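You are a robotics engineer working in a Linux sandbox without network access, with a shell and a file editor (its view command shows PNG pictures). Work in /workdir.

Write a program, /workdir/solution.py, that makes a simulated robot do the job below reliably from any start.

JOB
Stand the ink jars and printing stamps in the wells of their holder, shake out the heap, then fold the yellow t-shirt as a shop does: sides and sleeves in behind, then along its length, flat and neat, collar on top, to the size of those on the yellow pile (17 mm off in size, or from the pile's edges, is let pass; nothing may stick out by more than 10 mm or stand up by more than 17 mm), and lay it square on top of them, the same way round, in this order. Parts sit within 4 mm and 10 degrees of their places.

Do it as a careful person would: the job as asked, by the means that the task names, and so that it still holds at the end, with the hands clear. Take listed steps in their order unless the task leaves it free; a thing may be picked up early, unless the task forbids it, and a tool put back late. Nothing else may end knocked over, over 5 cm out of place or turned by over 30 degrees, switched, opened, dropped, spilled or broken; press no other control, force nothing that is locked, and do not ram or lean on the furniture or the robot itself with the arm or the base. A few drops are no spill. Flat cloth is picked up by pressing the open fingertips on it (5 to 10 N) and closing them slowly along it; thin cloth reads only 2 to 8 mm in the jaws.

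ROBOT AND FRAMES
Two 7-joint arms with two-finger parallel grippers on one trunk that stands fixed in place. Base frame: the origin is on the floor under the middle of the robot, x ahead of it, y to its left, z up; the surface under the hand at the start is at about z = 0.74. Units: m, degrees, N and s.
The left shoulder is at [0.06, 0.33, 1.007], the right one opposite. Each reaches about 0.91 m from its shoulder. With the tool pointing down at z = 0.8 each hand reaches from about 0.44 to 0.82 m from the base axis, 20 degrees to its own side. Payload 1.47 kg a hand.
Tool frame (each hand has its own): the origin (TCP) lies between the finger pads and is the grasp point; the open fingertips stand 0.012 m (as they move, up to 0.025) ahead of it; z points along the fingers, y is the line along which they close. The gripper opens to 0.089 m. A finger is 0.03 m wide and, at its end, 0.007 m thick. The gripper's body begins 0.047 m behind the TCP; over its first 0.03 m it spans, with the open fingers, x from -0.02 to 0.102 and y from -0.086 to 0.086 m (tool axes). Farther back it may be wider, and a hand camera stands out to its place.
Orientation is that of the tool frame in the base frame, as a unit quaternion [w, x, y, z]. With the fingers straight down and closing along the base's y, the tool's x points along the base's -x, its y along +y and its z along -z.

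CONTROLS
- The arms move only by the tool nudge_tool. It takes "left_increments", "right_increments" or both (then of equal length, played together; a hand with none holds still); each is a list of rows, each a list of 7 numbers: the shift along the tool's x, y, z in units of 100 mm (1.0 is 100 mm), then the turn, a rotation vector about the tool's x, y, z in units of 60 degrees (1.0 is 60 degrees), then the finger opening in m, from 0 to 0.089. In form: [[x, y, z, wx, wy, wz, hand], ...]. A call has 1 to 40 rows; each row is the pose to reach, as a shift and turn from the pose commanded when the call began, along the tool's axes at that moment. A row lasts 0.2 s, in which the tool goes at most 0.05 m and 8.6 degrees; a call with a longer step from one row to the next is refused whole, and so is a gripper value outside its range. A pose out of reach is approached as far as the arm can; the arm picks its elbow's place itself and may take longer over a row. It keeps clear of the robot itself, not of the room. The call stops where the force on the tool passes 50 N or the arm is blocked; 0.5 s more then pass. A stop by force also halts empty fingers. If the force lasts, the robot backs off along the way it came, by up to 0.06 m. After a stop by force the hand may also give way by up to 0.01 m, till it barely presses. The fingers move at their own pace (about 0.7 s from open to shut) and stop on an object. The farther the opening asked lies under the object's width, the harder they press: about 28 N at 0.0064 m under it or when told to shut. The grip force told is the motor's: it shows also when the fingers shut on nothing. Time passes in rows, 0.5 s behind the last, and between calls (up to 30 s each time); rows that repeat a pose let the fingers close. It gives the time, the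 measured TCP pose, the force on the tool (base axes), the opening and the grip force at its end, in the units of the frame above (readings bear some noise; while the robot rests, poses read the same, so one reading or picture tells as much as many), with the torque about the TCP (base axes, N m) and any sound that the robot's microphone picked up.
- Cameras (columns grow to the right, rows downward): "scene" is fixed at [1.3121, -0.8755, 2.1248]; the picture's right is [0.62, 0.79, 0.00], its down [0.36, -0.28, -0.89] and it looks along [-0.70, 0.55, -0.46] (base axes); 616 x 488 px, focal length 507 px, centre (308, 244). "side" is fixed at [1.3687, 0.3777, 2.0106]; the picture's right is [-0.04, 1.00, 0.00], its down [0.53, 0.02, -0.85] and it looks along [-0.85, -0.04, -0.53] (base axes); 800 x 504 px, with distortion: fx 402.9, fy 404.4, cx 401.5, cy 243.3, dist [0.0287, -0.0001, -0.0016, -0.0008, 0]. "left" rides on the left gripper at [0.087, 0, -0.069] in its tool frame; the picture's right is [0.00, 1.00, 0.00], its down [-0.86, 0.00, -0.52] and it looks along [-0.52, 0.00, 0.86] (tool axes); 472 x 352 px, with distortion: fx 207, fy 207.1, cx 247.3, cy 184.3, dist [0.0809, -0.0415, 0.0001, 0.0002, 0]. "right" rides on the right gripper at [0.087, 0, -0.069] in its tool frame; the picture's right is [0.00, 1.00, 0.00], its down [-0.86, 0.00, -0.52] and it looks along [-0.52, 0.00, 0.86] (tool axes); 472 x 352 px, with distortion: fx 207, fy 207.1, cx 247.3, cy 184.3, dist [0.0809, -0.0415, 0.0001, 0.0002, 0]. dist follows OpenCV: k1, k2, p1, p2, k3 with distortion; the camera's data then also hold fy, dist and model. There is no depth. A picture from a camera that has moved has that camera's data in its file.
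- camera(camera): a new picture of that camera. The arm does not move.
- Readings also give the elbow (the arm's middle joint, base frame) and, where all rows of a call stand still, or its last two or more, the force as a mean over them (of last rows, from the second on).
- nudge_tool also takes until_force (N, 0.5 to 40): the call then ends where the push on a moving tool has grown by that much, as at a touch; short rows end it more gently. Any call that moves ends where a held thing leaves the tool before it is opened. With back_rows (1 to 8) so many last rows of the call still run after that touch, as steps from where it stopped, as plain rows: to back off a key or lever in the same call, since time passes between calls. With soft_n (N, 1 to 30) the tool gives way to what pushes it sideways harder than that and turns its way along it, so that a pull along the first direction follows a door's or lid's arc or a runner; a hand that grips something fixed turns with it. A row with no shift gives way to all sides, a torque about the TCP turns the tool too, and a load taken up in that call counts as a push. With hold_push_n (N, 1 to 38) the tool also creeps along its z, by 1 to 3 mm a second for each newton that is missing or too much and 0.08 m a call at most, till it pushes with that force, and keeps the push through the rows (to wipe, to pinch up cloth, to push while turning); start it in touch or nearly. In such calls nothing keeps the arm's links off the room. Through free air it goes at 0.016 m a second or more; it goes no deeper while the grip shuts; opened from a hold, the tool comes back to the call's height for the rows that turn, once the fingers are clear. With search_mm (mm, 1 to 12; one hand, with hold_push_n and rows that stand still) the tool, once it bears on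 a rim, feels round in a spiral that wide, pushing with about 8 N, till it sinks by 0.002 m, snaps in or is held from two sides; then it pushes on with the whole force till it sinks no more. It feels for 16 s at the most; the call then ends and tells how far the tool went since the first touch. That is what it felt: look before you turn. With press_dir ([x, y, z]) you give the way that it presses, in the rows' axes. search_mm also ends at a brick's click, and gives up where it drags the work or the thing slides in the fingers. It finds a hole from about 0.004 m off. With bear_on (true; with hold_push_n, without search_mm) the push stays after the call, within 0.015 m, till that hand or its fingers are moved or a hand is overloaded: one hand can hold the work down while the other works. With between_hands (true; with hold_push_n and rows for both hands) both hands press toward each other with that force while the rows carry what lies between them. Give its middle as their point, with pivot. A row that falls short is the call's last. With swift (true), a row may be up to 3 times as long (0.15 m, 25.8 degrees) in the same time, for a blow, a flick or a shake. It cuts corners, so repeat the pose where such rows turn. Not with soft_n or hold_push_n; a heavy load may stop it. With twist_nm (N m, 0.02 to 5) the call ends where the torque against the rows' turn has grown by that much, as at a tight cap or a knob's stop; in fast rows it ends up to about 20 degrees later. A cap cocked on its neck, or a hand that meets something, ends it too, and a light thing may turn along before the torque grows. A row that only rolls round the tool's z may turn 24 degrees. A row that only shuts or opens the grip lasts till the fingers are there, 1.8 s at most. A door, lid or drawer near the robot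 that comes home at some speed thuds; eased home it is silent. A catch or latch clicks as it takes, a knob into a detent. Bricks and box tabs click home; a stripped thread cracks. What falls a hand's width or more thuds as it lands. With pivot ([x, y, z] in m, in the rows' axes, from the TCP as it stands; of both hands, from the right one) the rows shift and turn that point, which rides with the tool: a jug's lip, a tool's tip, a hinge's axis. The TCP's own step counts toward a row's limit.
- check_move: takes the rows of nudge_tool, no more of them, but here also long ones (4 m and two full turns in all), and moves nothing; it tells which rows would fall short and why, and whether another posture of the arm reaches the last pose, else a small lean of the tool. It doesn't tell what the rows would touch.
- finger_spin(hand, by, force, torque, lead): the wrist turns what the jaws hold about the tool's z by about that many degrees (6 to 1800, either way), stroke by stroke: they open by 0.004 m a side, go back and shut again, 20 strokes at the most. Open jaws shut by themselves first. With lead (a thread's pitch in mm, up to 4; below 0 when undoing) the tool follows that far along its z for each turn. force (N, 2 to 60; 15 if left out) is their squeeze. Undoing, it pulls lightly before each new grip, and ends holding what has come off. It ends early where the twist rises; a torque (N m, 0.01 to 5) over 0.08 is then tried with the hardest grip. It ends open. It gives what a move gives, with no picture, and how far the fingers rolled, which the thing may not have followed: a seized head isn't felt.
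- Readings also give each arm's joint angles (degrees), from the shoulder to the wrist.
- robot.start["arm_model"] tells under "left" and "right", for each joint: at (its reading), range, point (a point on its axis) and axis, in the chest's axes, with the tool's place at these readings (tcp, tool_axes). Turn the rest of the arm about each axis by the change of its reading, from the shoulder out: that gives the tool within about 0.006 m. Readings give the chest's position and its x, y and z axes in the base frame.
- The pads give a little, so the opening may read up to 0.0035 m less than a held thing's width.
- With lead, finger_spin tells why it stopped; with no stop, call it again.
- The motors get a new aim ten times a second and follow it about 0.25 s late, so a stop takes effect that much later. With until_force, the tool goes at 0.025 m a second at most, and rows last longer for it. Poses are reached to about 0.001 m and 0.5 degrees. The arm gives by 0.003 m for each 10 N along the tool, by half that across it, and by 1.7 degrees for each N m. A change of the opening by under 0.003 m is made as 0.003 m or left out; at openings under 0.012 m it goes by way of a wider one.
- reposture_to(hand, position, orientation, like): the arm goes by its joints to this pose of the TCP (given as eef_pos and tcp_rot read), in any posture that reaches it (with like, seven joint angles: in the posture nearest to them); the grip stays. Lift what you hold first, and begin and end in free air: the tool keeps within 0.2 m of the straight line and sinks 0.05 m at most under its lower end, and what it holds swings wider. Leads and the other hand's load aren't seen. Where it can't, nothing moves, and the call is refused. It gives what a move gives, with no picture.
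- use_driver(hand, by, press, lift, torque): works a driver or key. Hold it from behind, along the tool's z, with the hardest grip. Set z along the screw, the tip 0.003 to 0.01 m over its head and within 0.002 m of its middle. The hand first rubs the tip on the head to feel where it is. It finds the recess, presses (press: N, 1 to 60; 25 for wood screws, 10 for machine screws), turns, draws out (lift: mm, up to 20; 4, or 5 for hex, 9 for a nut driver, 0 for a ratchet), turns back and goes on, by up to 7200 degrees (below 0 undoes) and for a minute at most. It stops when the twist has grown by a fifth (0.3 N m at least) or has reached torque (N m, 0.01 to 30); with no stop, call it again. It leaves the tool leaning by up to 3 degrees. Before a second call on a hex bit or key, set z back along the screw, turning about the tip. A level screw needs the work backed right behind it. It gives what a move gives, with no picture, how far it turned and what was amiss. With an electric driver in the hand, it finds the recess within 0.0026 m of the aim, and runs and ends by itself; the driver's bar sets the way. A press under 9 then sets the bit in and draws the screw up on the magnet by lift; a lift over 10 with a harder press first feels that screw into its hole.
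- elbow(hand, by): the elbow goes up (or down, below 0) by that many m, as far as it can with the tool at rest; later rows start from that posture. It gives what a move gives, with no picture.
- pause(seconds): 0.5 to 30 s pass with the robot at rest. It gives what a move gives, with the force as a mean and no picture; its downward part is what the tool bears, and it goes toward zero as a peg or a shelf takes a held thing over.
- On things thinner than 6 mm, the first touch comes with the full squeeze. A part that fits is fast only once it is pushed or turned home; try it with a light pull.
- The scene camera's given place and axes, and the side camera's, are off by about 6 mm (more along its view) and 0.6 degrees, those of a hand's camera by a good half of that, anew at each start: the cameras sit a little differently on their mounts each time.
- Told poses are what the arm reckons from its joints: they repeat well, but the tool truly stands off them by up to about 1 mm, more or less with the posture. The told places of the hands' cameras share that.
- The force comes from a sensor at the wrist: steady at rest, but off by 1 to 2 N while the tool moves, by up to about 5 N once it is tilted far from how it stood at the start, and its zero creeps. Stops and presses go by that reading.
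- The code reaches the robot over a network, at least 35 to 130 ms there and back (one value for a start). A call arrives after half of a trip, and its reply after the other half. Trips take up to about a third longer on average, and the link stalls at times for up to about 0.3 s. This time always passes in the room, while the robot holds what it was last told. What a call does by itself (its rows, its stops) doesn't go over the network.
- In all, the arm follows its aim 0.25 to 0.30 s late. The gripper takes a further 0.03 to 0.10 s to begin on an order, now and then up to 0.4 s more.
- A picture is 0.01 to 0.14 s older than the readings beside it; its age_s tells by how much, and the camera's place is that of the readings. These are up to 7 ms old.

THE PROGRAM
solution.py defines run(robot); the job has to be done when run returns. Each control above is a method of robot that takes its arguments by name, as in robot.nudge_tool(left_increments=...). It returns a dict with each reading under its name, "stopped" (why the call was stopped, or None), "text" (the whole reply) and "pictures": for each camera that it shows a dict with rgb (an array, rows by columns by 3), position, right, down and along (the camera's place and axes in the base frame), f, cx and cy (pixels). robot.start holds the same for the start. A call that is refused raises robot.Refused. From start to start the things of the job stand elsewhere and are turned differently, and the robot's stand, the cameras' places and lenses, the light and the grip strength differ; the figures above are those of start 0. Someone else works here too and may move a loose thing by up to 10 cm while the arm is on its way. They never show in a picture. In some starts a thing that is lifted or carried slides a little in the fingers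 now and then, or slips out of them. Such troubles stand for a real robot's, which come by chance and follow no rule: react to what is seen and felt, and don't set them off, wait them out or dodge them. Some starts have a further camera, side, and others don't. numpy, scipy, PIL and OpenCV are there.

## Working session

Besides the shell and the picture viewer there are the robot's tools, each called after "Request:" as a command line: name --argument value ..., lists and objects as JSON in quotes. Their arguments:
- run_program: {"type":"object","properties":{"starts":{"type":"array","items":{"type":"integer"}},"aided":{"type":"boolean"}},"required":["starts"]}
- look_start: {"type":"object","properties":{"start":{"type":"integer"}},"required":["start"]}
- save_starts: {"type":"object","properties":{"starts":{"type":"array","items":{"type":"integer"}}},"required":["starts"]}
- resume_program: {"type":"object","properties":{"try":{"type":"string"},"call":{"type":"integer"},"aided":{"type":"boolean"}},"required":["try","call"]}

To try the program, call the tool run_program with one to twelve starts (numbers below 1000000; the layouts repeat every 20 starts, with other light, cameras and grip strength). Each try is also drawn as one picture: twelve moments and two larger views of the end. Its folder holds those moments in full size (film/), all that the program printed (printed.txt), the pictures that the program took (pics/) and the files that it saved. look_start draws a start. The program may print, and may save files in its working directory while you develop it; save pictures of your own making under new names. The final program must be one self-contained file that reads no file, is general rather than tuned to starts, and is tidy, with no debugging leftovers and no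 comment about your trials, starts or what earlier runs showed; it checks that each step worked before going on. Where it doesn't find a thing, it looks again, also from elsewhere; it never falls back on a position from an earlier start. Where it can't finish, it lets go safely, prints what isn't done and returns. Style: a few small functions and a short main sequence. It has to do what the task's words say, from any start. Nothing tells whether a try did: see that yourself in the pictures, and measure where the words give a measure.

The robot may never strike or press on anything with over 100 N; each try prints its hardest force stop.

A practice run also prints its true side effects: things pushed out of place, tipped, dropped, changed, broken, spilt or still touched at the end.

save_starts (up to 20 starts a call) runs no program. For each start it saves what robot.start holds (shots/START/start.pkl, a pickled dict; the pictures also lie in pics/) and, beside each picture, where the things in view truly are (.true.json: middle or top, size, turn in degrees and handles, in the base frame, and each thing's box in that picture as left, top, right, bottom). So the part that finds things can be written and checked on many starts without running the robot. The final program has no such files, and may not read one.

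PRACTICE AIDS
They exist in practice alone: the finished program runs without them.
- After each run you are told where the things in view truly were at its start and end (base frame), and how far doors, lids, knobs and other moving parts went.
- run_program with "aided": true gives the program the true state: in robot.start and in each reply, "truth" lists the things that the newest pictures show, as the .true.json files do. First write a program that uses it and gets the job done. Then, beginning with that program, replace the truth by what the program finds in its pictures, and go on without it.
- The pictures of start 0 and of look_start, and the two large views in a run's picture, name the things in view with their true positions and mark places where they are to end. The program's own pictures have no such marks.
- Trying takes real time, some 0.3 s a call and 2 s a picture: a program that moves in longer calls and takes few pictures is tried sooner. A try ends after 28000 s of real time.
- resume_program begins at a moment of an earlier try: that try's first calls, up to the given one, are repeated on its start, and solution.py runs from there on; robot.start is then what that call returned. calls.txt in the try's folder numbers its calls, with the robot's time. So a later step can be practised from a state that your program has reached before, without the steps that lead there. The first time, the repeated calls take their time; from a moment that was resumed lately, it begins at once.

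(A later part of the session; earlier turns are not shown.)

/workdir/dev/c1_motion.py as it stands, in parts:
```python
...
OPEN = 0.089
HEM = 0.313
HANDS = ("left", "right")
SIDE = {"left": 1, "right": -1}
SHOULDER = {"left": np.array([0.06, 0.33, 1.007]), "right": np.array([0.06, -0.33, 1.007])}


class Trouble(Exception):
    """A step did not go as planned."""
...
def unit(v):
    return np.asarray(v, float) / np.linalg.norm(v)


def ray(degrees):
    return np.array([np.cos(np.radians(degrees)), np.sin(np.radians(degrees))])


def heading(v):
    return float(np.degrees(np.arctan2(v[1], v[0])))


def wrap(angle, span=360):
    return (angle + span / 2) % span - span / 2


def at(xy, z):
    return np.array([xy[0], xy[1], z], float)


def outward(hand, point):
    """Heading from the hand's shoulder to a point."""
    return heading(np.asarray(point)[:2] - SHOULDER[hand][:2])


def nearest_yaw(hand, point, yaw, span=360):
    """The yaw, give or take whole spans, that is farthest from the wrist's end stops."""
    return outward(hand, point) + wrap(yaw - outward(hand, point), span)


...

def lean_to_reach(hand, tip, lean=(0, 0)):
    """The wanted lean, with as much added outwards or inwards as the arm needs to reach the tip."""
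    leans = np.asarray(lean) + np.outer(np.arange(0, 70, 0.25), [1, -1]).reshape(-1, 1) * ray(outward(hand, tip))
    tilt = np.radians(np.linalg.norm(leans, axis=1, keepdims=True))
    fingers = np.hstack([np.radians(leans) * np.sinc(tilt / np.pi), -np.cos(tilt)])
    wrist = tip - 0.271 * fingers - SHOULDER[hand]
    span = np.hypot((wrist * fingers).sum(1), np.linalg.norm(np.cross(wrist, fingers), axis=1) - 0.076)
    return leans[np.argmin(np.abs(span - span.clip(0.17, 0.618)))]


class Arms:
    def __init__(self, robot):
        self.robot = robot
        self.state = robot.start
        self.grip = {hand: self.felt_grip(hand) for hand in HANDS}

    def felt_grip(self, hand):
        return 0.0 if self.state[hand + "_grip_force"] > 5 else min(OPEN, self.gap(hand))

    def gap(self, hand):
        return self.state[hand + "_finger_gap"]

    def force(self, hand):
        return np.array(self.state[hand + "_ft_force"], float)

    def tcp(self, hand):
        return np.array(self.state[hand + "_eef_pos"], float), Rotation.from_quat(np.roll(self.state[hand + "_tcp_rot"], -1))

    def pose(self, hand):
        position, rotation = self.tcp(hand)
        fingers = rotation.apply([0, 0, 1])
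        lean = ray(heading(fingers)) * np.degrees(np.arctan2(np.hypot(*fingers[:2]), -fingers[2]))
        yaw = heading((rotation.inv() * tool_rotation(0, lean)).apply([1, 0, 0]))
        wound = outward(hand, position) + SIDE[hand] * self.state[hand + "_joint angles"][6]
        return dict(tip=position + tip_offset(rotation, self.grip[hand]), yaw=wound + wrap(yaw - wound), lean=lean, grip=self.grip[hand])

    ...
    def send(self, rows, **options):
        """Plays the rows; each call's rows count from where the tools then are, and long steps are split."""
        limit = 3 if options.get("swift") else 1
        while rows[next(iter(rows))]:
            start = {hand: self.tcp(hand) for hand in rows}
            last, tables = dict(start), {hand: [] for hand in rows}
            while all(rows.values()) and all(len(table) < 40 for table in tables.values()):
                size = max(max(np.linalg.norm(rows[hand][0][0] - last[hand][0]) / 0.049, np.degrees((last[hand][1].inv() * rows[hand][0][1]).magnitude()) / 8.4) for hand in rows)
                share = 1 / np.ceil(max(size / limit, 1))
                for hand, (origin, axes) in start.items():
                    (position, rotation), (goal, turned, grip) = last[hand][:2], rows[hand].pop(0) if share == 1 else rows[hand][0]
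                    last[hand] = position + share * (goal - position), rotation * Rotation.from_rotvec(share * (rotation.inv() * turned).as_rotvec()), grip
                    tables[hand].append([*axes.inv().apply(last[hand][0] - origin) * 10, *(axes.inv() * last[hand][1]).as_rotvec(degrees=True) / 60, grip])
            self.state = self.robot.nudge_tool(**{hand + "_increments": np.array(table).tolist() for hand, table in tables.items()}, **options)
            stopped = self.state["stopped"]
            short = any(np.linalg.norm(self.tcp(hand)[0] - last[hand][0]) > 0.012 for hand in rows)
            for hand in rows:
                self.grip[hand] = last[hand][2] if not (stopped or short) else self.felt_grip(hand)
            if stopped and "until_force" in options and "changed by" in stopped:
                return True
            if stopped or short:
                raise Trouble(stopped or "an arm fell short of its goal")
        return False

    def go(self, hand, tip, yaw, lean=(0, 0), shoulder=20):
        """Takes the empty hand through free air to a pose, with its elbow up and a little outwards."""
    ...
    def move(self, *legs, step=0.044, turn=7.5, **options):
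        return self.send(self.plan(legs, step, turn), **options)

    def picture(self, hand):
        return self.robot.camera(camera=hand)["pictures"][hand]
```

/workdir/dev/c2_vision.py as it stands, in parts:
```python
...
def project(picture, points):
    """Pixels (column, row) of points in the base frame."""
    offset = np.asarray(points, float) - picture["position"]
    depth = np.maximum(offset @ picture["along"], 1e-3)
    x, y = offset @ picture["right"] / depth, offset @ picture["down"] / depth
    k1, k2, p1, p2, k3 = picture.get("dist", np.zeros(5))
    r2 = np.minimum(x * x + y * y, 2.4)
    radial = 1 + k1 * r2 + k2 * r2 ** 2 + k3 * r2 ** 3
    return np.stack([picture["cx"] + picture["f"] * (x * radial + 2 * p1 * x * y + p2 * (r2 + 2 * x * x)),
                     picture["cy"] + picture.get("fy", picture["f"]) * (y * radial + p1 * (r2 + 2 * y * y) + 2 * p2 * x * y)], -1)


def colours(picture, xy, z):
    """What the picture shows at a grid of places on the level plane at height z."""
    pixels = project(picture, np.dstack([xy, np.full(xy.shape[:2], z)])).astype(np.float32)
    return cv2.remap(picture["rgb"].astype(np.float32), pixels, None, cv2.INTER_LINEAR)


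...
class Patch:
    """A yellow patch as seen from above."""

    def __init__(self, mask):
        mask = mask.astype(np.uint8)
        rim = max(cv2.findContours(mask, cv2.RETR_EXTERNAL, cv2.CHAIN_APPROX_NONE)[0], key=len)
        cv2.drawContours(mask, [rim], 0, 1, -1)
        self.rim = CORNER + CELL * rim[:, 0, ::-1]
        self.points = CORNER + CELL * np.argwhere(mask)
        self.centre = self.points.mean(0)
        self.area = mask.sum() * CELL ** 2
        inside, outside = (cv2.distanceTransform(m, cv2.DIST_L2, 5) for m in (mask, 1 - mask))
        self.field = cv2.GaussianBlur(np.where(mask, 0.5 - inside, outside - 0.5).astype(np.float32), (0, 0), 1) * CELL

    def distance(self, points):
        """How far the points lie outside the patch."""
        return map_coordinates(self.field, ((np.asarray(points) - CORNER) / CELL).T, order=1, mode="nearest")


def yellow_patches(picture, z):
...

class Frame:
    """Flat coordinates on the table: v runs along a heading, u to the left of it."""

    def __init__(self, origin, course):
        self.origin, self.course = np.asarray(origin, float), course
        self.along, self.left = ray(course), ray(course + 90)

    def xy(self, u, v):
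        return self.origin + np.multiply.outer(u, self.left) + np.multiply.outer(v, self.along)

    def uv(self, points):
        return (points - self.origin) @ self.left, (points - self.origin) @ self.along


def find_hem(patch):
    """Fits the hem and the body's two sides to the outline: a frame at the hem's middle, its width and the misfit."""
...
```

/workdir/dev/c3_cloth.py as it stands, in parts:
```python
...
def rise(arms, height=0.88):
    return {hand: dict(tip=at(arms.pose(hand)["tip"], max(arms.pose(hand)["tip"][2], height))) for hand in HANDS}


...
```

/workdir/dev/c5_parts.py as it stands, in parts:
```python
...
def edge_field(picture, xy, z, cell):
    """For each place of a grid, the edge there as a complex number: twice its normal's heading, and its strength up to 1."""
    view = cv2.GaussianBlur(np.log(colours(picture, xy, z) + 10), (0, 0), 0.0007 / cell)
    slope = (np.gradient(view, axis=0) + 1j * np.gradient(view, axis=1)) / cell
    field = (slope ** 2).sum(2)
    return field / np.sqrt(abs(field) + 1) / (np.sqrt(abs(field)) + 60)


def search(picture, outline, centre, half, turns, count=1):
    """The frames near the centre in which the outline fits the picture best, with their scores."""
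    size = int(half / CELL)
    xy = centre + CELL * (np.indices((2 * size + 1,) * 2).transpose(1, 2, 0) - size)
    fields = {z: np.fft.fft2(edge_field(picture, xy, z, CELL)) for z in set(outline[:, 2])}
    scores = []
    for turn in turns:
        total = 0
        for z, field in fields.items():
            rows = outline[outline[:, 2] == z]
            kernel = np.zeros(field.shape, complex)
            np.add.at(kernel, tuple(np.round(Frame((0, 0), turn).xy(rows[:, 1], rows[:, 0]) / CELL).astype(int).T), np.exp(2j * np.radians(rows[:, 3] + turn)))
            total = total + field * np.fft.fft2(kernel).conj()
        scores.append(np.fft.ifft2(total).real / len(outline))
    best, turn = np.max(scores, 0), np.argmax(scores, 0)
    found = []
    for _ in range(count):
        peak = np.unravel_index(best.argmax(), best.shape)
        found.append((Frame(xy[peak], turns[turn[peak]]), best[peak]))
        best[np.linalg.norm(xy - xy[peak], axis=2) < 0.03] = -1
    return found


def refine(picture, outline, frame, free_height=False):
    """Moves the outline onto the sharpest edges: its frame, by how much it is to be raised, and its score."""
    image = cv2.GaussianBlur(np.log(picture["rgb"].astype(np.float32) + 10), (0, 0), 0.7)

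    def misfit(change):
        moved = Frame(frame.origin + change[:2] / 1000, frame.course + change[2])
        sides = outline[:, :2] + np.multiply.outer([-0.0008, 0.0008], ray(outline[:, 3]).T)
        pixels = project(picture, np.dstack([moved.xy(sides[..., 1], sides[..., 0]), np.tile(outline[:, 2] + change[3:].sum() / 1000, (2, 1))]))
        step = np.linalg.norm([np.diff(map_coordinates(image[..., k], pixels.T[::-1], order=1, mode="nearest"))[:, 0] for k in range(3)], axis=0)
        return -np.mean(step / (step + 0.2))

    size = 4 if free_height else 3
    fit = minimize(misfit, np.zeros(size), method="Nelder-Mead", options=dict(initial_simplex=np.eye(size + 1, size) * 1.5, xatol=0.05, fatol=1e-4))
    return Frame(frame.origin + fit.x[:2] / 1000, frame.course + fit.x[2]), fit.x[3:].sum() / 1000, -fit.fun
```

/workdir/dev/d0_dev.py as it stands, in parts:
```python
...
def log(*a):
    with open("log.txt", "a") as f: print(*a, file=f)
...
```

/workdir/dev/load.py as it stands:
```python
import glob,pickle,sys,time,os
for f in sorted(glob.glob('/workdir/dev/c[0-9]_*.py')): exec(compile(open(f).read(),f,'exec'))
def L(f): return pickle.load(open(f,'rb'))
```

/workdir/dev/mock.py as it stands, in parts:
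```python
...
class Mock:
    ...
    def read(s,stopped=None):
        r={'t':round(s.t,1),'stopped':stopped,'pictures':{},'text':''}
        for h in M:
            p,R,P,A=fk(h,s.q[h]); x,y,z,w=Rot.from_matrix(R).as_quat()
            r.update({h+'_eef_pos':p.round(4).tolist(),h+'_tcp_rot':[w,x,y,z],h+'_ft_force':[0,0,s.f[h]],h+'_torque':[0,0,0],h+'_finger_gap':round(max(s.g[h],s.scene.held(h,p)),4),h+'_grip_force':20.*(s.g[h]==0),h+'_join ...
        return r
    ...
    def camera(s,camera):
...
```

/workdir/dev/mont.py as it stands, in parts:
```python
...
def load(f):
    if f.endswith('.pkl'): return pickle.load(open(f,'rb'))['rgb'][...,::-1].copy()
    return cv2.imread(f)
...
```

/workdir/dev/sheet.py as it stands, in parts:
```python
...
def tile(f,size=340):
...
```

```bash
cd /workdir; for d in runs/012_start*; do echo ${d:9} $(grep -E '^variant' $d/log.txt | grep -o -E "'(plean|drift|pz)': [0-9.]*" | tr -d "'") $(grep -E '^(slabs|goal)' $d/log.txt | tr -d '[](),' | sed 's/slabs/|/; s/\.0 / /g'); done; python - <<'E'
exec(open('/workdir/dev/load.py').read())
out=[]
for i in range(20):
    p=L(f'/workdir/shots/{i}/start.pkl')['pictures']
    for cam in ('side','scene'):
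        if cam not in p: continue
        ps=[q for q in yellow_patches(p[cam],0.77) if q.centre[1]<-0.5 and 0.3<q.centre[0]<0.8]
        if ps:
            c,s,a=cv2.minAreaRect(ps[0].rim.astype(np.float32)); out.append((i,round(c[0],2),round(c[1],2),round(wrap(a,90)))); break
print(out)
E
```

```text
start10 plean: 5 drift: 10 pz: 0.004 | 0.643 -0.699 -16 0.645 -0.7 -13.0 goal 0.629 -0.288 44.0
start11 plean: 0 drift: 10 pz: 0.008 | 0.593 -0.759 -1 0.595 -0.762 2.0 goal 0.532 -0.359 30.999999999999996
start12 plean: 0 drift: 0 pz: 0.004 | 0.572 -0.745 0 0.572 -0.75 3.0 goal 0.474 -0.403 31.999999999999996 | 0.47 -0.411 34 0.474 -0.403 34.0 | 0.571 -0.745 -3 0.575 -0.742 -3.0
start13 plean: 5 drift: 0 pz: 0.004 | 0.489 -0.662 -22 0.491 -0.668 -20.0 goal 0.48 -0.39 26.000000000000004 | 0.479 -0.397 27 0.481 -0.391 30.0 | 0.481 -0.656 -24 0.484 -0.659 -23.0
start14 plean: 0 drift: 0 pz: 0.008
start15 plean: 0 drift: 10 pz: 0.004 | 0.657 -0.641 -12 0.659 -0.64 -10.0 goal 0.621 -0.299 48.0 | 0.607 -0.317 51 0.611 -0.31 53.0 | 0.668 -0.646 -15 0.671 -0.642 -15.0
start17 plean: 0 drift: 10 pz: 0.008 | 0.529 -0.639 28 0.533 -0.637 31.0 goal 0.417 -0.438 31.999999999999986 | 0.419 -0.443 33 0.422 -0.436 34.0 | 0.531 -0.641 25 0.534 -0.634 25.0
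start18 plean: 0 drift: 0 pz: 0.004 | 0.484 -0.715 -20 0.486 -0.72 -18.0 goal 0.453 -0.417 31.999999999999996 | 0.452 -0.423 34 0.455 -0.416 35.0 | 0.477 -0.71 -23 0.481 -0.712 -23.0
start4 plean: 5 drift: 10 pz: 0.004 | 0.594 -0.614 -31 0.596 -0.623 -28.0 goal 0.691 -0.195 29.0 | 0.666 -0.212 38.0 | 0.6 -0.615 -34 0.605 -0.619 -33.0
start7 plean: 5 drift: 0 pz: 0.004 | 0.449 -0.675 -18 0.451 -0.678 -16.0 goal 0.431 -0.422 26.0 | 0.43 -0.428 27 0.434 -0.422 30.0 | 0.445 -0.672 -20 0.449 -0.673 -19.0
start8 plean: 0 drift: 0 pz: 0.008 | 0.657 -0.69 18 0.659 -0.695 21.0 goal 0.515 -0.371 29.999999999999993
start9 plean: 0 drift: 10 pz: 0.004 | 0.619 -0.654 -21 0.621 -0.659 -19.0 goal 0.64 -0.263 39.0 | 0.627 -0.276 41 0.632 -0.268 43.0 | 0.632 -0.653 -24 0.637 -0.656 -24.0
[(0, 0.56, -0.66, 35), (3, 0.5, -0.7, 1), (5, 0.49, -0.7, -16), (7, 0.44, -0.59, 14), (10, 0.6, -0.69, -30), (11, 0.55, -0.75, -4), (12, 0.51, -0.73, -3), (13, 0.43, -0.66, -17), (14, 0.47, -0.58, 18), (16, 0.65, -0.73, -17), (17, 0.53, -0.64, 31), (18, 0.5, -0.73, -19), (19, 0.56, -0.65, -8)]
```

```bash
cd /workdir/dev; mkdir -p old; cp c[0-9]_*.py old/; python - <<'E'
s=open('c1_motion.py').read()
s='"""Seats the ink jars and stamps, shakes out and folds the yellow t-shirt, and lays it on the pile."""\n'+s
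s=s.replace("HEM = 0.313\n","")
s=s.replace('''SHOULDER = {"left": np.array([0.06, 0.33, 1.007]), "right": np.array([0.06, -0.33, 1.007])}
''','''SHOULDER = {"left": np.array([0.06, 0.33, 1.007]), "right": np.array([0.06, -0.33, 1.007])}
PARKED = {"left": np.array([0.36, 0.4, 1.0]), "right": np.array([0.42, -0.45, 1.0])}
''')
s=s.replace('''def outward(hand, point):''','''class Frame:
    """Flat coordinates on the table: v runs along a heading, u to the left of it."""

    def __init__(self, origin, course):
        self.origin, self.course = np.asarray(origin, float), course
        self.along, self.left = ray(course), ray(course + 90)

    def xy(self, u, v):
        return self.origin + np.multiply.outer(u, self.left) + np.multiply.outer(v, self.along)

    def uv(self, points):
        return (points - self.origin) @ self.left, (points - self.origin) @ self.along


def outward(hand, point):''')
s=s.replace('''def lean_to_reach(hand, tip, lean=(0, 0)):
    """The wanted lean, with as much added outwards or inwards as the arm needs to reach the tip."""
    leans = np.asarray(lean) + np.outer(np.arange(0, 70, 0.25), [1, -1]).reshape(-1, 1) * ray(outward(hand, tip))
''','''def lean_to_reach(hand, tip, lean=(0, 0), favoured=(0, 0)):
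    """The wanted lean, with as much added outwards or inwards (or towards a favoured way) as the arm needs to reach the tip."""
    leans = np.asarray(lean) + np.outer(np.arange(0, 70, 0.25), [1, -1]).reshape(-1, 1) * unit(ray(outward(hand, tip)) + favoured)
''')
s=s.replace("span.clip(0.17, 0.618)","span.clip(0.17, 0.632)")
s=s.replace('''        self.grip = {hand: self.felt_grip(hand) for hand in HANDS}
''','''        self.grip = {hand: self.felt_grip(hand) for hand in HANDS}
        self.camera_shift = {hand: np.zeros(3) for hand in HANDS}
''')
s=s.replace('''    def picture(self, hand):
        return self.robot.camera(camera=hand)["pictures"][hand]
''','''    def rise(self, height):
        """The leg that takes both hands straight up to that height, if they are lower."""
        return {hand: dict(tip=at(self.pose(hand)["tip"], height)) for hand in HANDS if self.pose(hand)["tip"][2] < height}

    def park(self, hand):
        if np.linalg.norm(self.pose(hand)["tip"] - PARKED[hand]) > 0.02:
            self.go(hand, PARKED[hand], 0, shoulder=-20)

    def picture(self, hand):
        picture = dict(self.robot.camera(camera=hand)["pictures"][hand])
        picture["position"] = picture["position"] + self.tcp(hand)[1].apply(self.camera_shift[hand])
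        return picture
''')
s=s.replace("while rows[next(iter(rows))]:","while any(rows.values()):")
open('f1_motion.py','w').write(s.rstrip()+'\n')
E
cat > f2_seeing.py <<'E'

# ---------------------------------------------------------------- seeing

CORNER, CELL, CELLS = np.array([0.1, -0.95]), 0.002, (420, 680)


def project(picture, points):
    """Pixels (column, row) of points in the base frame."""
    offset = np.asarray(points, float) - picture["position"]
    depth = np.maximum(offset @ picture["along"], 1e-3)
    x, y = offset @ picture["right"] / depth, offset @ picture["down"] / depth
    k1, k2, p1, p2, k3 = picture.get("dist", np.zeros(5))
    r2 = np.minimum(x * x + y * y, 2.4)
    radial = 1 + k1 * r2 + k2 * r2 ** 2 + k3 * r2 ** 3
    return np.stack([picture["cx"] + picture["f"] * (x * radial + 2 * p1 * x * y + p2 * (r2 + 2 * x * x)),
                     picture["cy"] + picture.get("fy", picture["f"]) * (y * radial + p1 * (r2 + 2 * y * y) + 2 * p2 * x * y)], -1)


def colours(picture, xy, z):
    """What the picture shows at a grid of places on the level plane at height z."""
    pixels = project(picture, np.dstack([xy, np.full(xy.shape[:2], z)])).astype(np.float32)
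    return cv2.remap(picture["rgb"].astype(np.float32), pixels, None, cv2.INTER_LINEAR)


def square(centre, half, cell=CELL):
    size = round(half / cell)
    return centre + cell * (np.indices((2 * size + 1,) * 2).transpose(1, 2, 0) - size)


def colour(picture, xy, z, half=0.006):
    return np.median(colours(picture, square(xy, half), z), (0, 1)) + 1


class Patch:
    """A yellow patch as seen from above."""

    def __init__(self, mask):
        mask = mask.astype(np.uint8)
        rim = max(cv2.findContours(mask, cv2.RETR_EXTERNAL, cv2.CHAIN_APPROX_NONE)[0], key=len)
        cv2.drawContours(mask, [rim], 0, 1, -1)
        self.rim = (CORNER + CELL * rim[:, 0, ::-1]).astype(np.float32)
        self.points = CORNER + CELL * np.argwhere(mask)
        self.centre = self.points.mean(0)
        inside, outside = (cv2.distanceTransform(m, cv2.DIST_L2, 5) for m in (mask, 1 - mask))
        self.field = cv2.GaussianBlur(np.where(mask, 0.5 - inside, outside - 0.5).astype(np.float32), (0, 0), 1) * CELL

    def distance(self, points):
        """How far the points lie outside the patch."""
        return map_coordinates(self.field, ((np.atleast_2d(points) - CORNER) / CELL).T, order=1, mode="nearest")

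    def sides(self, frame, rows):
        """The least and the greatest u in each of these rows of the frame."""
        u, v = frame.uv(self.points)
        return np.array([(u[abs(v - row) < 0.003].min(initial=1), u[abs(v - row) < 0.003].max(initial=-1)) for row in rows]).T

    def ends(self, frame, columns):
        """The least and the greatest v in each of these columns of the frame."""
        return self.sides(Frame(frame.origin, frame.course - 90), -np.asarray(columns))


def yellow_patches(picture, z):
    view = colours(picture, CORNER + CELL * np.indices(CELLS).transpose(1, 2, 0), z)
    red, green, blue = cv2.GaussianBlur(view, (0, 0), 0.8).transpose(2, 0, 1)
    yellow = (red - blue > 0.42 * red + 4) & (green > 0.55 * red) & (green - blue > 0.35 * green)
    if yellow.any():
        yellow &= red - blue > 0.42 * np.median((red - blue)[yellow])
    count, labels, stats, _ = cv2.connectedComponentsWithStats(cv2.morphologyEx(yellow.astype(np.uint8), cv2.MORPH_OPEN, np.ones((3, 3))))
    return [Patch(labels == k) for k in range(1, count) if stats[k, 4] * CELL ** 2 > 0.012]


# Rigid things are found by their edges. An outline has rows of (v, u, z, heading of the edge's normal).

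def ring(v, radius, z, count=36):
    return np.array([[*([v, 0] + radius * ray(angle)), z, angle] for angle in np.arange(count) * 360 / count])


def box(v0, v1, half, z):
    corners = np.array([(v0, -half), (v1, -half), (v1, half), (v0, half)])
    return np.array([[*point, z, heading(b - a) - 90] for a, b in zip(corners, np.roll(corners, -1, 0))
                     for point in np.linspace(a, b, int(np.linalg.norm(b - a) / 0.004))[1:-1]])


def edge_field(picture, xy, z):
    """For each place of a grid, the edge there as a complex number: twice its normal's heading, and its strength up to 1."""
    view = cv2.GaussianBlur(np.log(colours(picture, xy, z) + 10), (0, 0), 0.35)
    field = (((np.gradient(view, axis=0) + 1j * np.gradient(view, axis=1)) / CELL) ** 2).sum(2)
    return field / np.sqrt(abs(field) + 1) / (np.sqrt(abs(field)) + 60)


def search(picture, outline, centre, half, turns, count=1):
    """The frames near the centre in which the outline fits the picture best, with their scores."""
    xy = square(centre, half)
    fields = {z: np.fft.fft2(edge_field(picture, xy, z)) for z in set(outline[:, 2])}
    scores = []
    for turn in turns:
        total = 0
        for z, field in fields.items():
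            rows = outline[outline[:, 2] == z]
            kernel = np.zeros(field.shape, complex)
            np.add.at(kernel, tuple(np.round(Frame((0, 0), turn).xy(rows[:, 1], rows[:, 0]) / CELL).astype(int).T), np.exp(2j * np.radians(rows[:, 3] + turn)))
            total = total + field * np.fft.fft2(kernel).conj()
        scores.append(np.fft.ifft2(total).real / len(outline))
    best, turn = np.max(scores, 0), np.argmax(scores, 0)
    found = []
    for _ in range(count):
        peak = np.unravel_index(best.argmax(), best.shape)
        found.append((Frame(xy[peak], turns[turn[peak]]), best[peak]))
        best[np.linalg.norm(xy - xy[peak], axis=2) < 0.03] = -1
    return found


def refine(picture, outline, frame, free_height=False):
    """Moves the outline onto the sharpest edges: its frame, and by how much it had to be raised."""
    image = cv2.GaussianBlur(np.log(picture["rgb"].astype(np.float32) + 10), (0, 0), 0.7)
    sides = outline[:, :2] + np.multiply.outer([-0.0008, 0.0008], ray(outline[:, 3]).T)

    def moved(change):
        return Frame(frame.origin + change[:2] / 1000, frame.course + change[2]), change[3:].sum() / 1000

    def misfit(change):
        there, raised = moved(change)
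        pixels = project(picture, np.dstack([there.xy(sides[..., 1], sides[..., 0]), np.tile(outline[:, 2] + raised, (2, 1))]))
        step = np.linalg.norm([np.diff(map_coordinates(image[..., k], pixels.T[::-1], order=1, mode="nearest"))[:, 0] for k in range(3)], axis=0)
        return -np.mean(step / (step + 0.2))

    size = 4 if free_height else 3
    return moved(minimize(misfit, np.zeros(size), method="Nelder-Mead", options=dict(initial_simplex=np.eye(size + 1, size) * 1.5, xatol=0.05, fatol=1e-4)).x)
E
cat > f3_parts.py <<'E'

# ---------------------------------------------------------------- jars and stamps

WELLS = {"jar": (-0.1157, -0.0543, 0.0072), "stamp": (0.0662, 0.12)}
HOLDER = np.vstack([box(-0.1487, 0.04, 0.0328, 0.769), box(0.04, 0.149, 0.0328, 0.762), *(ring(v, 0.023, 0.769) for v in WELLS["jar"]),
                    *(box(v - 0.0212, v + 0.0212, 0.0212, 0.762) for v in WELLS["stamp"])])
OUTLINE = {"jar": ring(0, 0.0228, 0.8), "stamp": np.vstack([box(-0.0205, 0.0205, 0.0205, 0.76), ring(0, 0.0115, 0.78, 24)])}
TURNS = {"jar": [0], "stamp": range(0, 90, 6)}
GRIP_WIDTH = {"jar": 0.045, "stamp": 0.0236}
GRIP_HEIGHT = {"jar": 0.783, "stamp": 0.771}


def look_left(arms, xy, yaw):
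    arms.go("left", at(xy - 0.063 * ray(yaw), 0.93), yaw, 15 * ray(yaw), shoulder=0)
    return arms.picture("left")


def holder_in(picture, guess, free_height=False):
    """The holder's frame near a guess, and by how much it seems too high."""
    (frame, score), = search(picture, HOLDER, guess.origin, 0.28, guess.course + np.arange(-24, 25, 3))
    if score < 0.33:
        raise Trouble("the holder is not to be seen")
    return refine(picture, HOLDER, frame, free_height)


def find_holder(arms):
    for xy in np.array([(0.45, 0.18), (0.6, 0.18), (0.35, 0.05)]):
        (frame, score), = search(look_left(arms, xy, 90), HOLDER, xy, 0.3, range(-180, 180, 4))
        if score > 0.44:
            return frame
    raise Trouble("the holder is not to be seen")


def calibrate(arms, holder):
    """Sees the holder from opposite sides, which tells where it truly is, and so how each hand's camera sits."""
    def correct(hand, seen, raised):
        arms.camera_shift[hand] += arms.tcp(hand)[1].inv().apply(at(holder.origin - seen.origin, -raised))

    (first, _), (second, raised) = (holder_in(look_left(arms, holder.origin, yaw), holder, True) for yaw in (90, -90))
    holder = Frame((first.origin + second.origin) / 2, first.course)
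    correct("left", second, raised)
    arms.park("left")
    yaw = outward("right", holder.origin)
    arms.go("right", at(holder.origin - 0.1 * ray(yaw), 1.06), yaw, 40 * ray(yaw), shoulder=0)
    correct("right", *holder_in(arms.picture("right"), holder, True))
    arms.park("right")
    return holder


def looks_like(picture, kind, frame):
    """Jars have blue lids; stamps have a wooden knob that is redder than their block."""
    if kind == "jar":
        red, green, blue = colour(picture, frame.origin, 0.805, 0.01)
        return blue > 1.35 * green
    knob = colour(picture, frame.origin, 0.78)
    block = np.median([colour(picture, frame.xy(u, v), 0.76, 0.002) for u in (-0.015, 0.015) for v in (-0.015, 0.015)], 0)
    return knob[0] > 1.15 * knob[2] and knob[0] / knob[2] > 1.02 * block[0] / block[2]


def is_filled(picture, holder, kind, v):
    if kind == "jar":
        return looks_like(picture, kind, Frame(holder.xy(0, v), 0))
    rim = np.median([colour(picture, holder.xy(u, v), 0.762, 0.002) for u in (-0.027, 0.027)], 0)
    return colour(picture, holder.xy(0, v), 0.786)[1] > 0.96 * rim[1]


def loose_parts(picture, holder, kind, centre, half=0.26):
    parts = []
    for frame, score in search(picture, OUTLINE[kind], centre, half, TURNS[kind], 9):
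        u, v = holder.uv(frame.origin)
        if score > 0.33 and (abs(u) > 0.045 or abs(v) > 0.16) and looks_like(picture, kind, frame):
            parts.append(refine(picture, OUTLINE[kind], frame)[0])
    return parts


def free_yaw(xy, course, reach, others):
    """The yaw nearest to the course at which the fingers, that far apart, stay clear of the other parts."""
    def room(yaw):
        fingers = Frame(xy, yaw).xy(np.repeat([-reach, reach], 3), np.tile([-0.015, 0, 0.015], 2))
        return min([0.03] + [np.linalg.norm(fingers - other, axis=1).min() for other in others])

    return max(course + np.array([0, 20, -20, 45, -45, 70, -70, 90]), key=room)


def take_part(arms, holder, kind, part, others):
    """Grips a part where it stands, if it is still there."""
    opening = GRIP_WIDTH[kind] + 0.024
    yaw = nearest_yaw("left", part.origin, free_yaw(part.origin, holder.course, opening / 2 + 0.008, others), 180)
    arms.go("left", at(part.origin, 0.87), yaw)
    arms.move(dict(left=dict(tip=at(part.origin, 0.845), grip=OPEN)))
    (seen, score), = search(arms.picture("left"), OUTLINE[kind], part.origin, 0.04, TURNS[kind])
    if score < 0.25 or np.linalg.norm(seen.origin - part.origin) > 0.007:
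        raise Trouble(f"the {kind} is no longer in its place")
    arms.move(dict(left=dict(tip=at(part.origin, 0.815), grip=opening)))
    if arms.move(dict(left=dict(tip=at(part.origin, GRIP_HEIGHT[kind]))), until_force=6):
        raise Trouble(f"the fingers met something beside the {kind}")
    arms.move(dict(left=dict(grip=0)), {})
    if abs(arms.gap("left") - GRIP_WIDTH[kind]) > 0.004:
        raise Trouble(f"the {kind} is not in the fingers")
    return yaw


def lower_into(arms, well, seated):
    """Lowers the held part; where it lands on the rim, it hops about until it drops in."""
    def height():
        return arms.pose("left")["tip"][2]

    arms.move(dict(left=dict(tip=at(well, seated - 0.003))), until_force=5)
    rim, rest = height(), arms.force("left")[2]
    if rim < seated + 0.007:
        return True
    for hop in range(1, 30):
        place = well + 0.0007 * np.sqrt(hop) * ray(137.5 * hop)
        arms.move(dict(left=dict(tip=at(arms.pose("left")["tip"], rim + 0.004)), rows=2), dict(left=dict(tip=at(place, rim + 0.004))),
                  dict(left=dict(tip=at(place, rim - 0.003)), rows=2))
        if arms.force("left")[2] < rest + 3:
            arms.move(dict(left=dict(tip=at(place, seated - 0.003))), until_force=5)
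            if height() < rim - 0.006:
                return True
    return False


def seat(arms, holder, kind, part, well, others):
    yaw = take_part(arms, holder, kind, part, others)
    turned = yaw + (wrap(holder.course - yaw, 180) if kind == "jar" else wrap(holder.course - part.course, 90))
    path = np.linspace(part.origin, well, 20)
    low = GRIP_HEIGHT[kind]
    high = low + (0.07 if any(np.linalg.norm(path - other, axis=1).min() < 0.05 for other in others) else 0.032)
    arms.move(dict(left=dict(tip=at(part.origin, high))), dict(left=dict(tip=at(well, high), yaw=turned)), {"rows": 2}, step=0.03)
    if not lower_into(arms, well, low + 0.005):
        arms.move(dict(left=dict(tip=at(well, high))), dict(left=dict(tip=at(part.origin, high), yaw=yaw)), step=0.03)
        arms.move(dict(left=dict(tip=at(part.origin, low - 0.002))), until_force=5)


def open_and_rise(arms):
    arms.move(dict(left=dict(grip=min(OPEN, arms.gap("left") + 0.016)), rows=3), arms.rise(0.88))


def seat_parts(arms, holder):
    """Fills one well after the other, looking anew before each."""
    misses = 0
    for _ in range(14):
        centre = holder.xy(*[(-0.058, 0), (-0.058, 0), (-0.12, 0.1), (-0.12, -0.1)][misses % 4])
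        picture = look_left(arms, centre, (90, -90)[misses % 2])
        holder = holder_in(picture, holder)[0]
        wells = [(kind, holder.xy(0, v), is_filled(picture, holder, kind, v)) for kind in WELLS for v in WELLS[kind]]
        if all(filled for kind, well, filled in wells):
            return
        loose = {kind: loose_parts(picture, holder, kind, centre) for kind in WELLS}
        jobs = [(kind, part, well) for kind, well, filled in wells if not filled for part in loose[kind]]
        if not jobs:
            misses += 1
            continue
        kind, part, well = min(jobs, key=lambda job: np.linalg.norm(job[1].origin - job[2]))
        others = [other.origin for parts in loose.values() for other in parts if other is not part] + [well for kind, well, filled in wells if filled]
        try:
            seat(arms, holder, kind, part, well, others)
        except Trouble:
            misses += 1
        open_and_rise(arms)
    raise Trouble("a well of the holder is still empty")
E
cat > load.py <<'E'
import glob,pickle,sys,time,os
for f in sorted(glob.glob('/workdir/dev/f[0-9]_*.py')): exec(compile(open(f).read(),f,'exec'))
def L(f): return pickle.load(open(f,'rb'))
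E
cat > t6.py <<'E'
exec(open('/workdir/dev/load.py').read())
for d in sorted(glob.glob('/workdir/runs/012_*')):
  out=d[-7:]
  for f in sorted(glob.glob(d+'/*rawo*.pkl')):
    p=L(f); T=[x for x in p['all'] if x['name']=='ink holder'][0]; true=Frame(T['centre'][:2],T['yaw']+90)
    g,dz=holder_in(p,true,True); p['position']=p['position']-at(g.origin-true.origin,dz); h=holder_in(p,true)[0]
    out+=' | '
    for kind,name in (('jar','fabric ink jar'),('stamp','printing stamp')):
        T=np.array([x['centre'] for x in p['all'] if x['name']==name]); u,v=true.uv(T[:,:2]); free=T[abs(u)>0.04]
        got=loose_parts(p,h,kind,h.xy(-0.058,0)); e=[np.linalg.norm(free[:,:2]-q.origin,axis=1).min() if len(free) else 1 for q in got]
        out+=' %d/%d%s'%(len(got),len(free),'!' if max(e+[0])>0.004 else '')
        for w in WELLS[kind]:
            t=(np.hypot(u,v-w)<0.006).any(); s=is_filled(p,h,kind,w); out+='' if t==s else 'W%d'%s
        if (abs(free[:,2]-(0.775 if kind=='jar' else 0.767))>0.003).any(): out+='z'
  print(out)
E
time python t6.py
```

```text
start10 |  3/3 2/2 |  3/3 2/2 |  2/2 1/2 |  1/1 1/1 |  1/1 0/0
start11 |  3/3 2/2 |  3/3 2/2 |  1/1 1/2 |  0/0 1/1 |  0/0 0/0
start12 |  3/3 3/2! |  3/3 2/2! |  1/1 1/2 |  0/0 1/1 |  0/0 0/0
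start13 |  3/3 2/2 |  3/3 2/2 |  1/1 1/2 |  0/0 1/1 |  0/0 0/0
start14 |  3/3 2/2 |  3/3 2/2Traceback (most recent call last):
  File "/workdir/dev/t6.py", line 6, in <module>
    g,dz=holder_in(p,true,True); p['position']=p['position']-at(g.origin-true.origin,dz); h=holder_in(p,true)[0]
         ~~~~~~~~~^^^^^^^^^^^^^
  File "/workdir/dev/f3_parts.py", line 22, in holder_in
    raise Trouble("the holder is not to be seen")
Trouble: the holder is not to be seen

real	0m12.663s
user	0m12.437s
sys	0m0.307s
```

```bash
cd /workdir/dev; cat > t7.py <<'E'
exec(open('/workdir/dev/load.py').read())
ims=[]
for d in sorted(glob.glob('/workdir/runs/012_*')):
  for i,f in enumerate(sorted(glob.glob(d+'/*rawo*.pkl'))):
    p=L(f); T=[x for x in p['all'] if x['name']=='ink holder'][0]; true=Frame(T['centre'][:2],T['yaw']+90)
    (g,sc),=search(p,HOLDER,true.origin,0.28,true.course+np.arange(-24,25,3))
    if sc<0.4: print(f[-32:],'holder',round(sc,2),T); ims.append(p['rgb']); continue
    g,dz=refine(p,HOLDER,g,True); p['position']=p['position']-at(g.origin-true.origin,dz)
    T=np.array([x['centre'] for x in p['all'] if x['name']=='printing stamp']); u,v=true.uv(T[:,:2]); free=T[abs(u)>0.04]
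    o=''; bad=False; F=search(p,OUTLINE['stamp'],true.xy(-0.058,0),0.26,TURNS['stamp'],9)
    for fr,s in F:
        u,v=true.uv(fr.origin)
        if s<0.3 or not(abs(u)>0.045 or abs(v)>0.16): continue
        k=colour(p,fr.origin,0.78); b=np.median([colour(p,fr.xy(u,v),0.76,0.002) for u in (-.015,.015) for v in (-.015,.015)],0)
        t=len(free) and np.linalg.norm(free[:,:2]-fr.origin,axis=1).min()<0.006
        if t or k[0]>1.15*k[2]: o+=' %s%.2f:%.2f,%.2f,%.2f'%('T' if t else 'f',s,k[0]/k[2],k[0]/k[2]/(b[0]/b[2]),k[1]/b[1])
    if o and i in(0,2) or 'f' in o: print(d[-2:],i,len(free),o)
    if i==2 and d[-2:] in('10','12'): ims.append(p['rgb'])
cv2.imwrite('/workdir/v/a.png',np.hstack(ims[:3])[...,::-1])
E
python t7.py
```

```text
10 0 2  T0.51:2.08,1.15,1.08 T0.46:2.05,1.04,1.10
10 1 2  T0.53:2.12,1.15,1.07 T0.41:2.12,1.03,1.09 f0.31:1.19,1.11,0.52
10 2 2  T0.51:2.14,1.14,1.08 T0.40:1.07,0.58,0.44
11 0 2  T0.62:2.13,1.13,1.09 T0.51:2.12,1.11,1.03
11 2 2  T0.51:2.15,1.12,1.02 T0.34:1.06,0.56,0.43 f0.32:1.58,1.01,1.02
s/012_start11/shot_005_rawo4.pkl holder 0.4 {'name': 'ink holder', 'centre': [0.439, 0.245, 0.757], 'size': [0.066, 0.3, 0.024], 'yaw': -91.0, 'tilt': 0, 'foot_top_z': [0.745, 0.769]}
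12 0 2  T0.50:2.42,1.05,1.09 T0.46:2.49,1.06,1.07 f0.33:1.37,1.09,0.55 f0.31:1.37,1.11,0.50
12 1 2  T0.47:2.40,1.07,1.02 T0.35:2.38,1.01,1.08 f0.33:1.22,1.04,0.66
12 2 2  T0.55:2.43,1.09,1.11 T0.36:1.29,0.61,0.38 f0.31:1.80,1.00,1.01 f0.30:1.92,1.01,1.05
s/012_start12/shot_015_rawo4.pkl holder 0.39 {'name': 'ink holder', 'centre': [0.44, 0.246, 0.757], 'size': [0.066, 0.3, 0.024], 'yaw': -90.0, 'tilt': 0, 'foot_top_z': [0.745, 0.769]}
13 0 2  T0.47:2.27,1.07,1.01 T0.45:2.24,1.09,1.10 f0.32:1.63,0.99,1.08
13 2 2  T0.47:2.19,1.08,1.08
13 3 1  T0.53:2.23,1.13,1.00 f0.33:1.73,1.00,1.06
s/012_start13/shot_005_rawo4.pkl holder 0.39 {'name': 'ink holder', 'centre': [0.441, 0.246, 0.757], 'size': [0.066, 0.3, 0.024], 'yaw': -90.0, 'tilt': 0, 'foot_top_z': [0.745, 0.769]}
14 0 2  T0.49:1.95,1.07,1.11 T0.49:1.95,1.09,1.04
15 0 2  T0.48:2.20,1.02,1.11 T0.43:2.25,1.09,1.02
15 2 2  T0.47:2.19,1.08,1.10
s/012_start15/shot_004_rawo3.pkl holder 0.32 {'name': 'ink holder', 'centre': [0.44, 0.246, 0.757], 'size': [0.066, 0.3, 0.024], 'yaw': -90.0, 'tilt': 0, 'foot_top_z': [0.745, 0.769]}
s/012_start15/shot_005_rawo4.pkl holder 0.28 {'name': 'ink holder', 'centre': [0.44, 0.246, 0.757], 'size': [0.066, 0.3, 0.024], 'yaw': -90.0, 'tilt': 0, 'foot_top_z': [0.745, 0.769]}
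17 0 2  T0.55:2.16,1.08,1.14 T0.49:2.15,1.17,1.25
17 2 2  T0.46:2.14,1.09,1.10 T0.34:1.06,0.58,0.37 f0.30:1.26,1.24,0.22
18 0 2  T0.51:1.96,1.15,1.14 T0.48:1.95,1.10,1.06
18 2 2  T0.52:1.96,1.08,1.07 T0.35:1.64,0.98,0.92
s/012_start18/shot_005_rawo4.pkl holder 0.4 {'name': 'ink holder', 'centre': [0.437, 0.244, 0.757], 'size': [0.066, 0.3, 0.024], 'yaw': -90.0, 'tilt': 0, 'foot_top_z': [0.745, 0.769]}
t4 0 2  T0.49:2.22,1.06,1.06 T0.49:2.25,1.11,1.00
t4 2 2  T0.53:2.21,1.10,1.07 T0.31:1.80,0.96,0.84 f0.31:1.61,1.00,1.02 f0.30:1.72,1.01,1.11
t4 3 1  T0.51:2.22,1.09,1.08 f0.30:1.69,1.01,1.01
t7 0 2  T0.44:2.00,1.06,1.11 T0.41:2.03,1.10,1.00
t7 2 2  T0.49:1.99,1.04,1.11 T0.31:1.99,1.06,1.00 f0.30:1.47,0.97,1.04
ns/012_start7/shot_004_rawo3.pkl holder 0.35 {'name': 'ink holder', 'centre': [0.454, 0.252, 0.757], 'size': [0.066, 0.3, 0.024], 'yaw': -87.0, 'tilt': 0, 'foot_top_z': [0.745, 0.769]}
ns/012_start7/shot_005_rawo4.pkl holder 0.35 {'name': 'ink holder', 'centre': [0.454, 0.252, 0.757], 'size': [0.066, 0.3, 0.024], 'yaw': -87.0, 'tilt': 0, 'foot_top_z': [0.745, 0.769]}
t8 0 2  T0.45:2.24,1.02,1.14 T0.44:2.28,1.07,1.02 f0.32:1.23,1.06,0.78
t8 1 2  T0.43:2.19,1.12,1.01 T0.42:2.25,1.06,1.05 f0.30:1.21,1.00,0.99
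t8 2 2  T0.54:2.24,1.09,1.12 T0.34:1.17,0.61,0.43 f0.31:2.09,1.78,1.55
t9 0 2  T0.45:1.92,1.08,1.10 T0.44:1.96,1.10,1.03
t9 2 2  T0.51:1.91,1.10,1.06 T0.31:1.55,0.92,0.59
ns/012_start9/shot_004_rawo3.pkl holder 0.31 {'name': 'ink holder', 'centre': [0.44, 0.247, 0.757], 'size': [0.066, 0.3, 0.024], 'yaw': -90.0, 'tilt': 0, 'foot_top_z': [0.745, 0.769]}
ns/012_start9/shot_005_rawo4.pkl holder 0.28 {'name': 'ink holder', 'centre': [0.442, 0.245, 0.757], 'size': [0.066, 0.3, 0.024], 'yaw': -90.0, 'tilt': 0, 'foot_top_z': [0.745, 0.769]}
```

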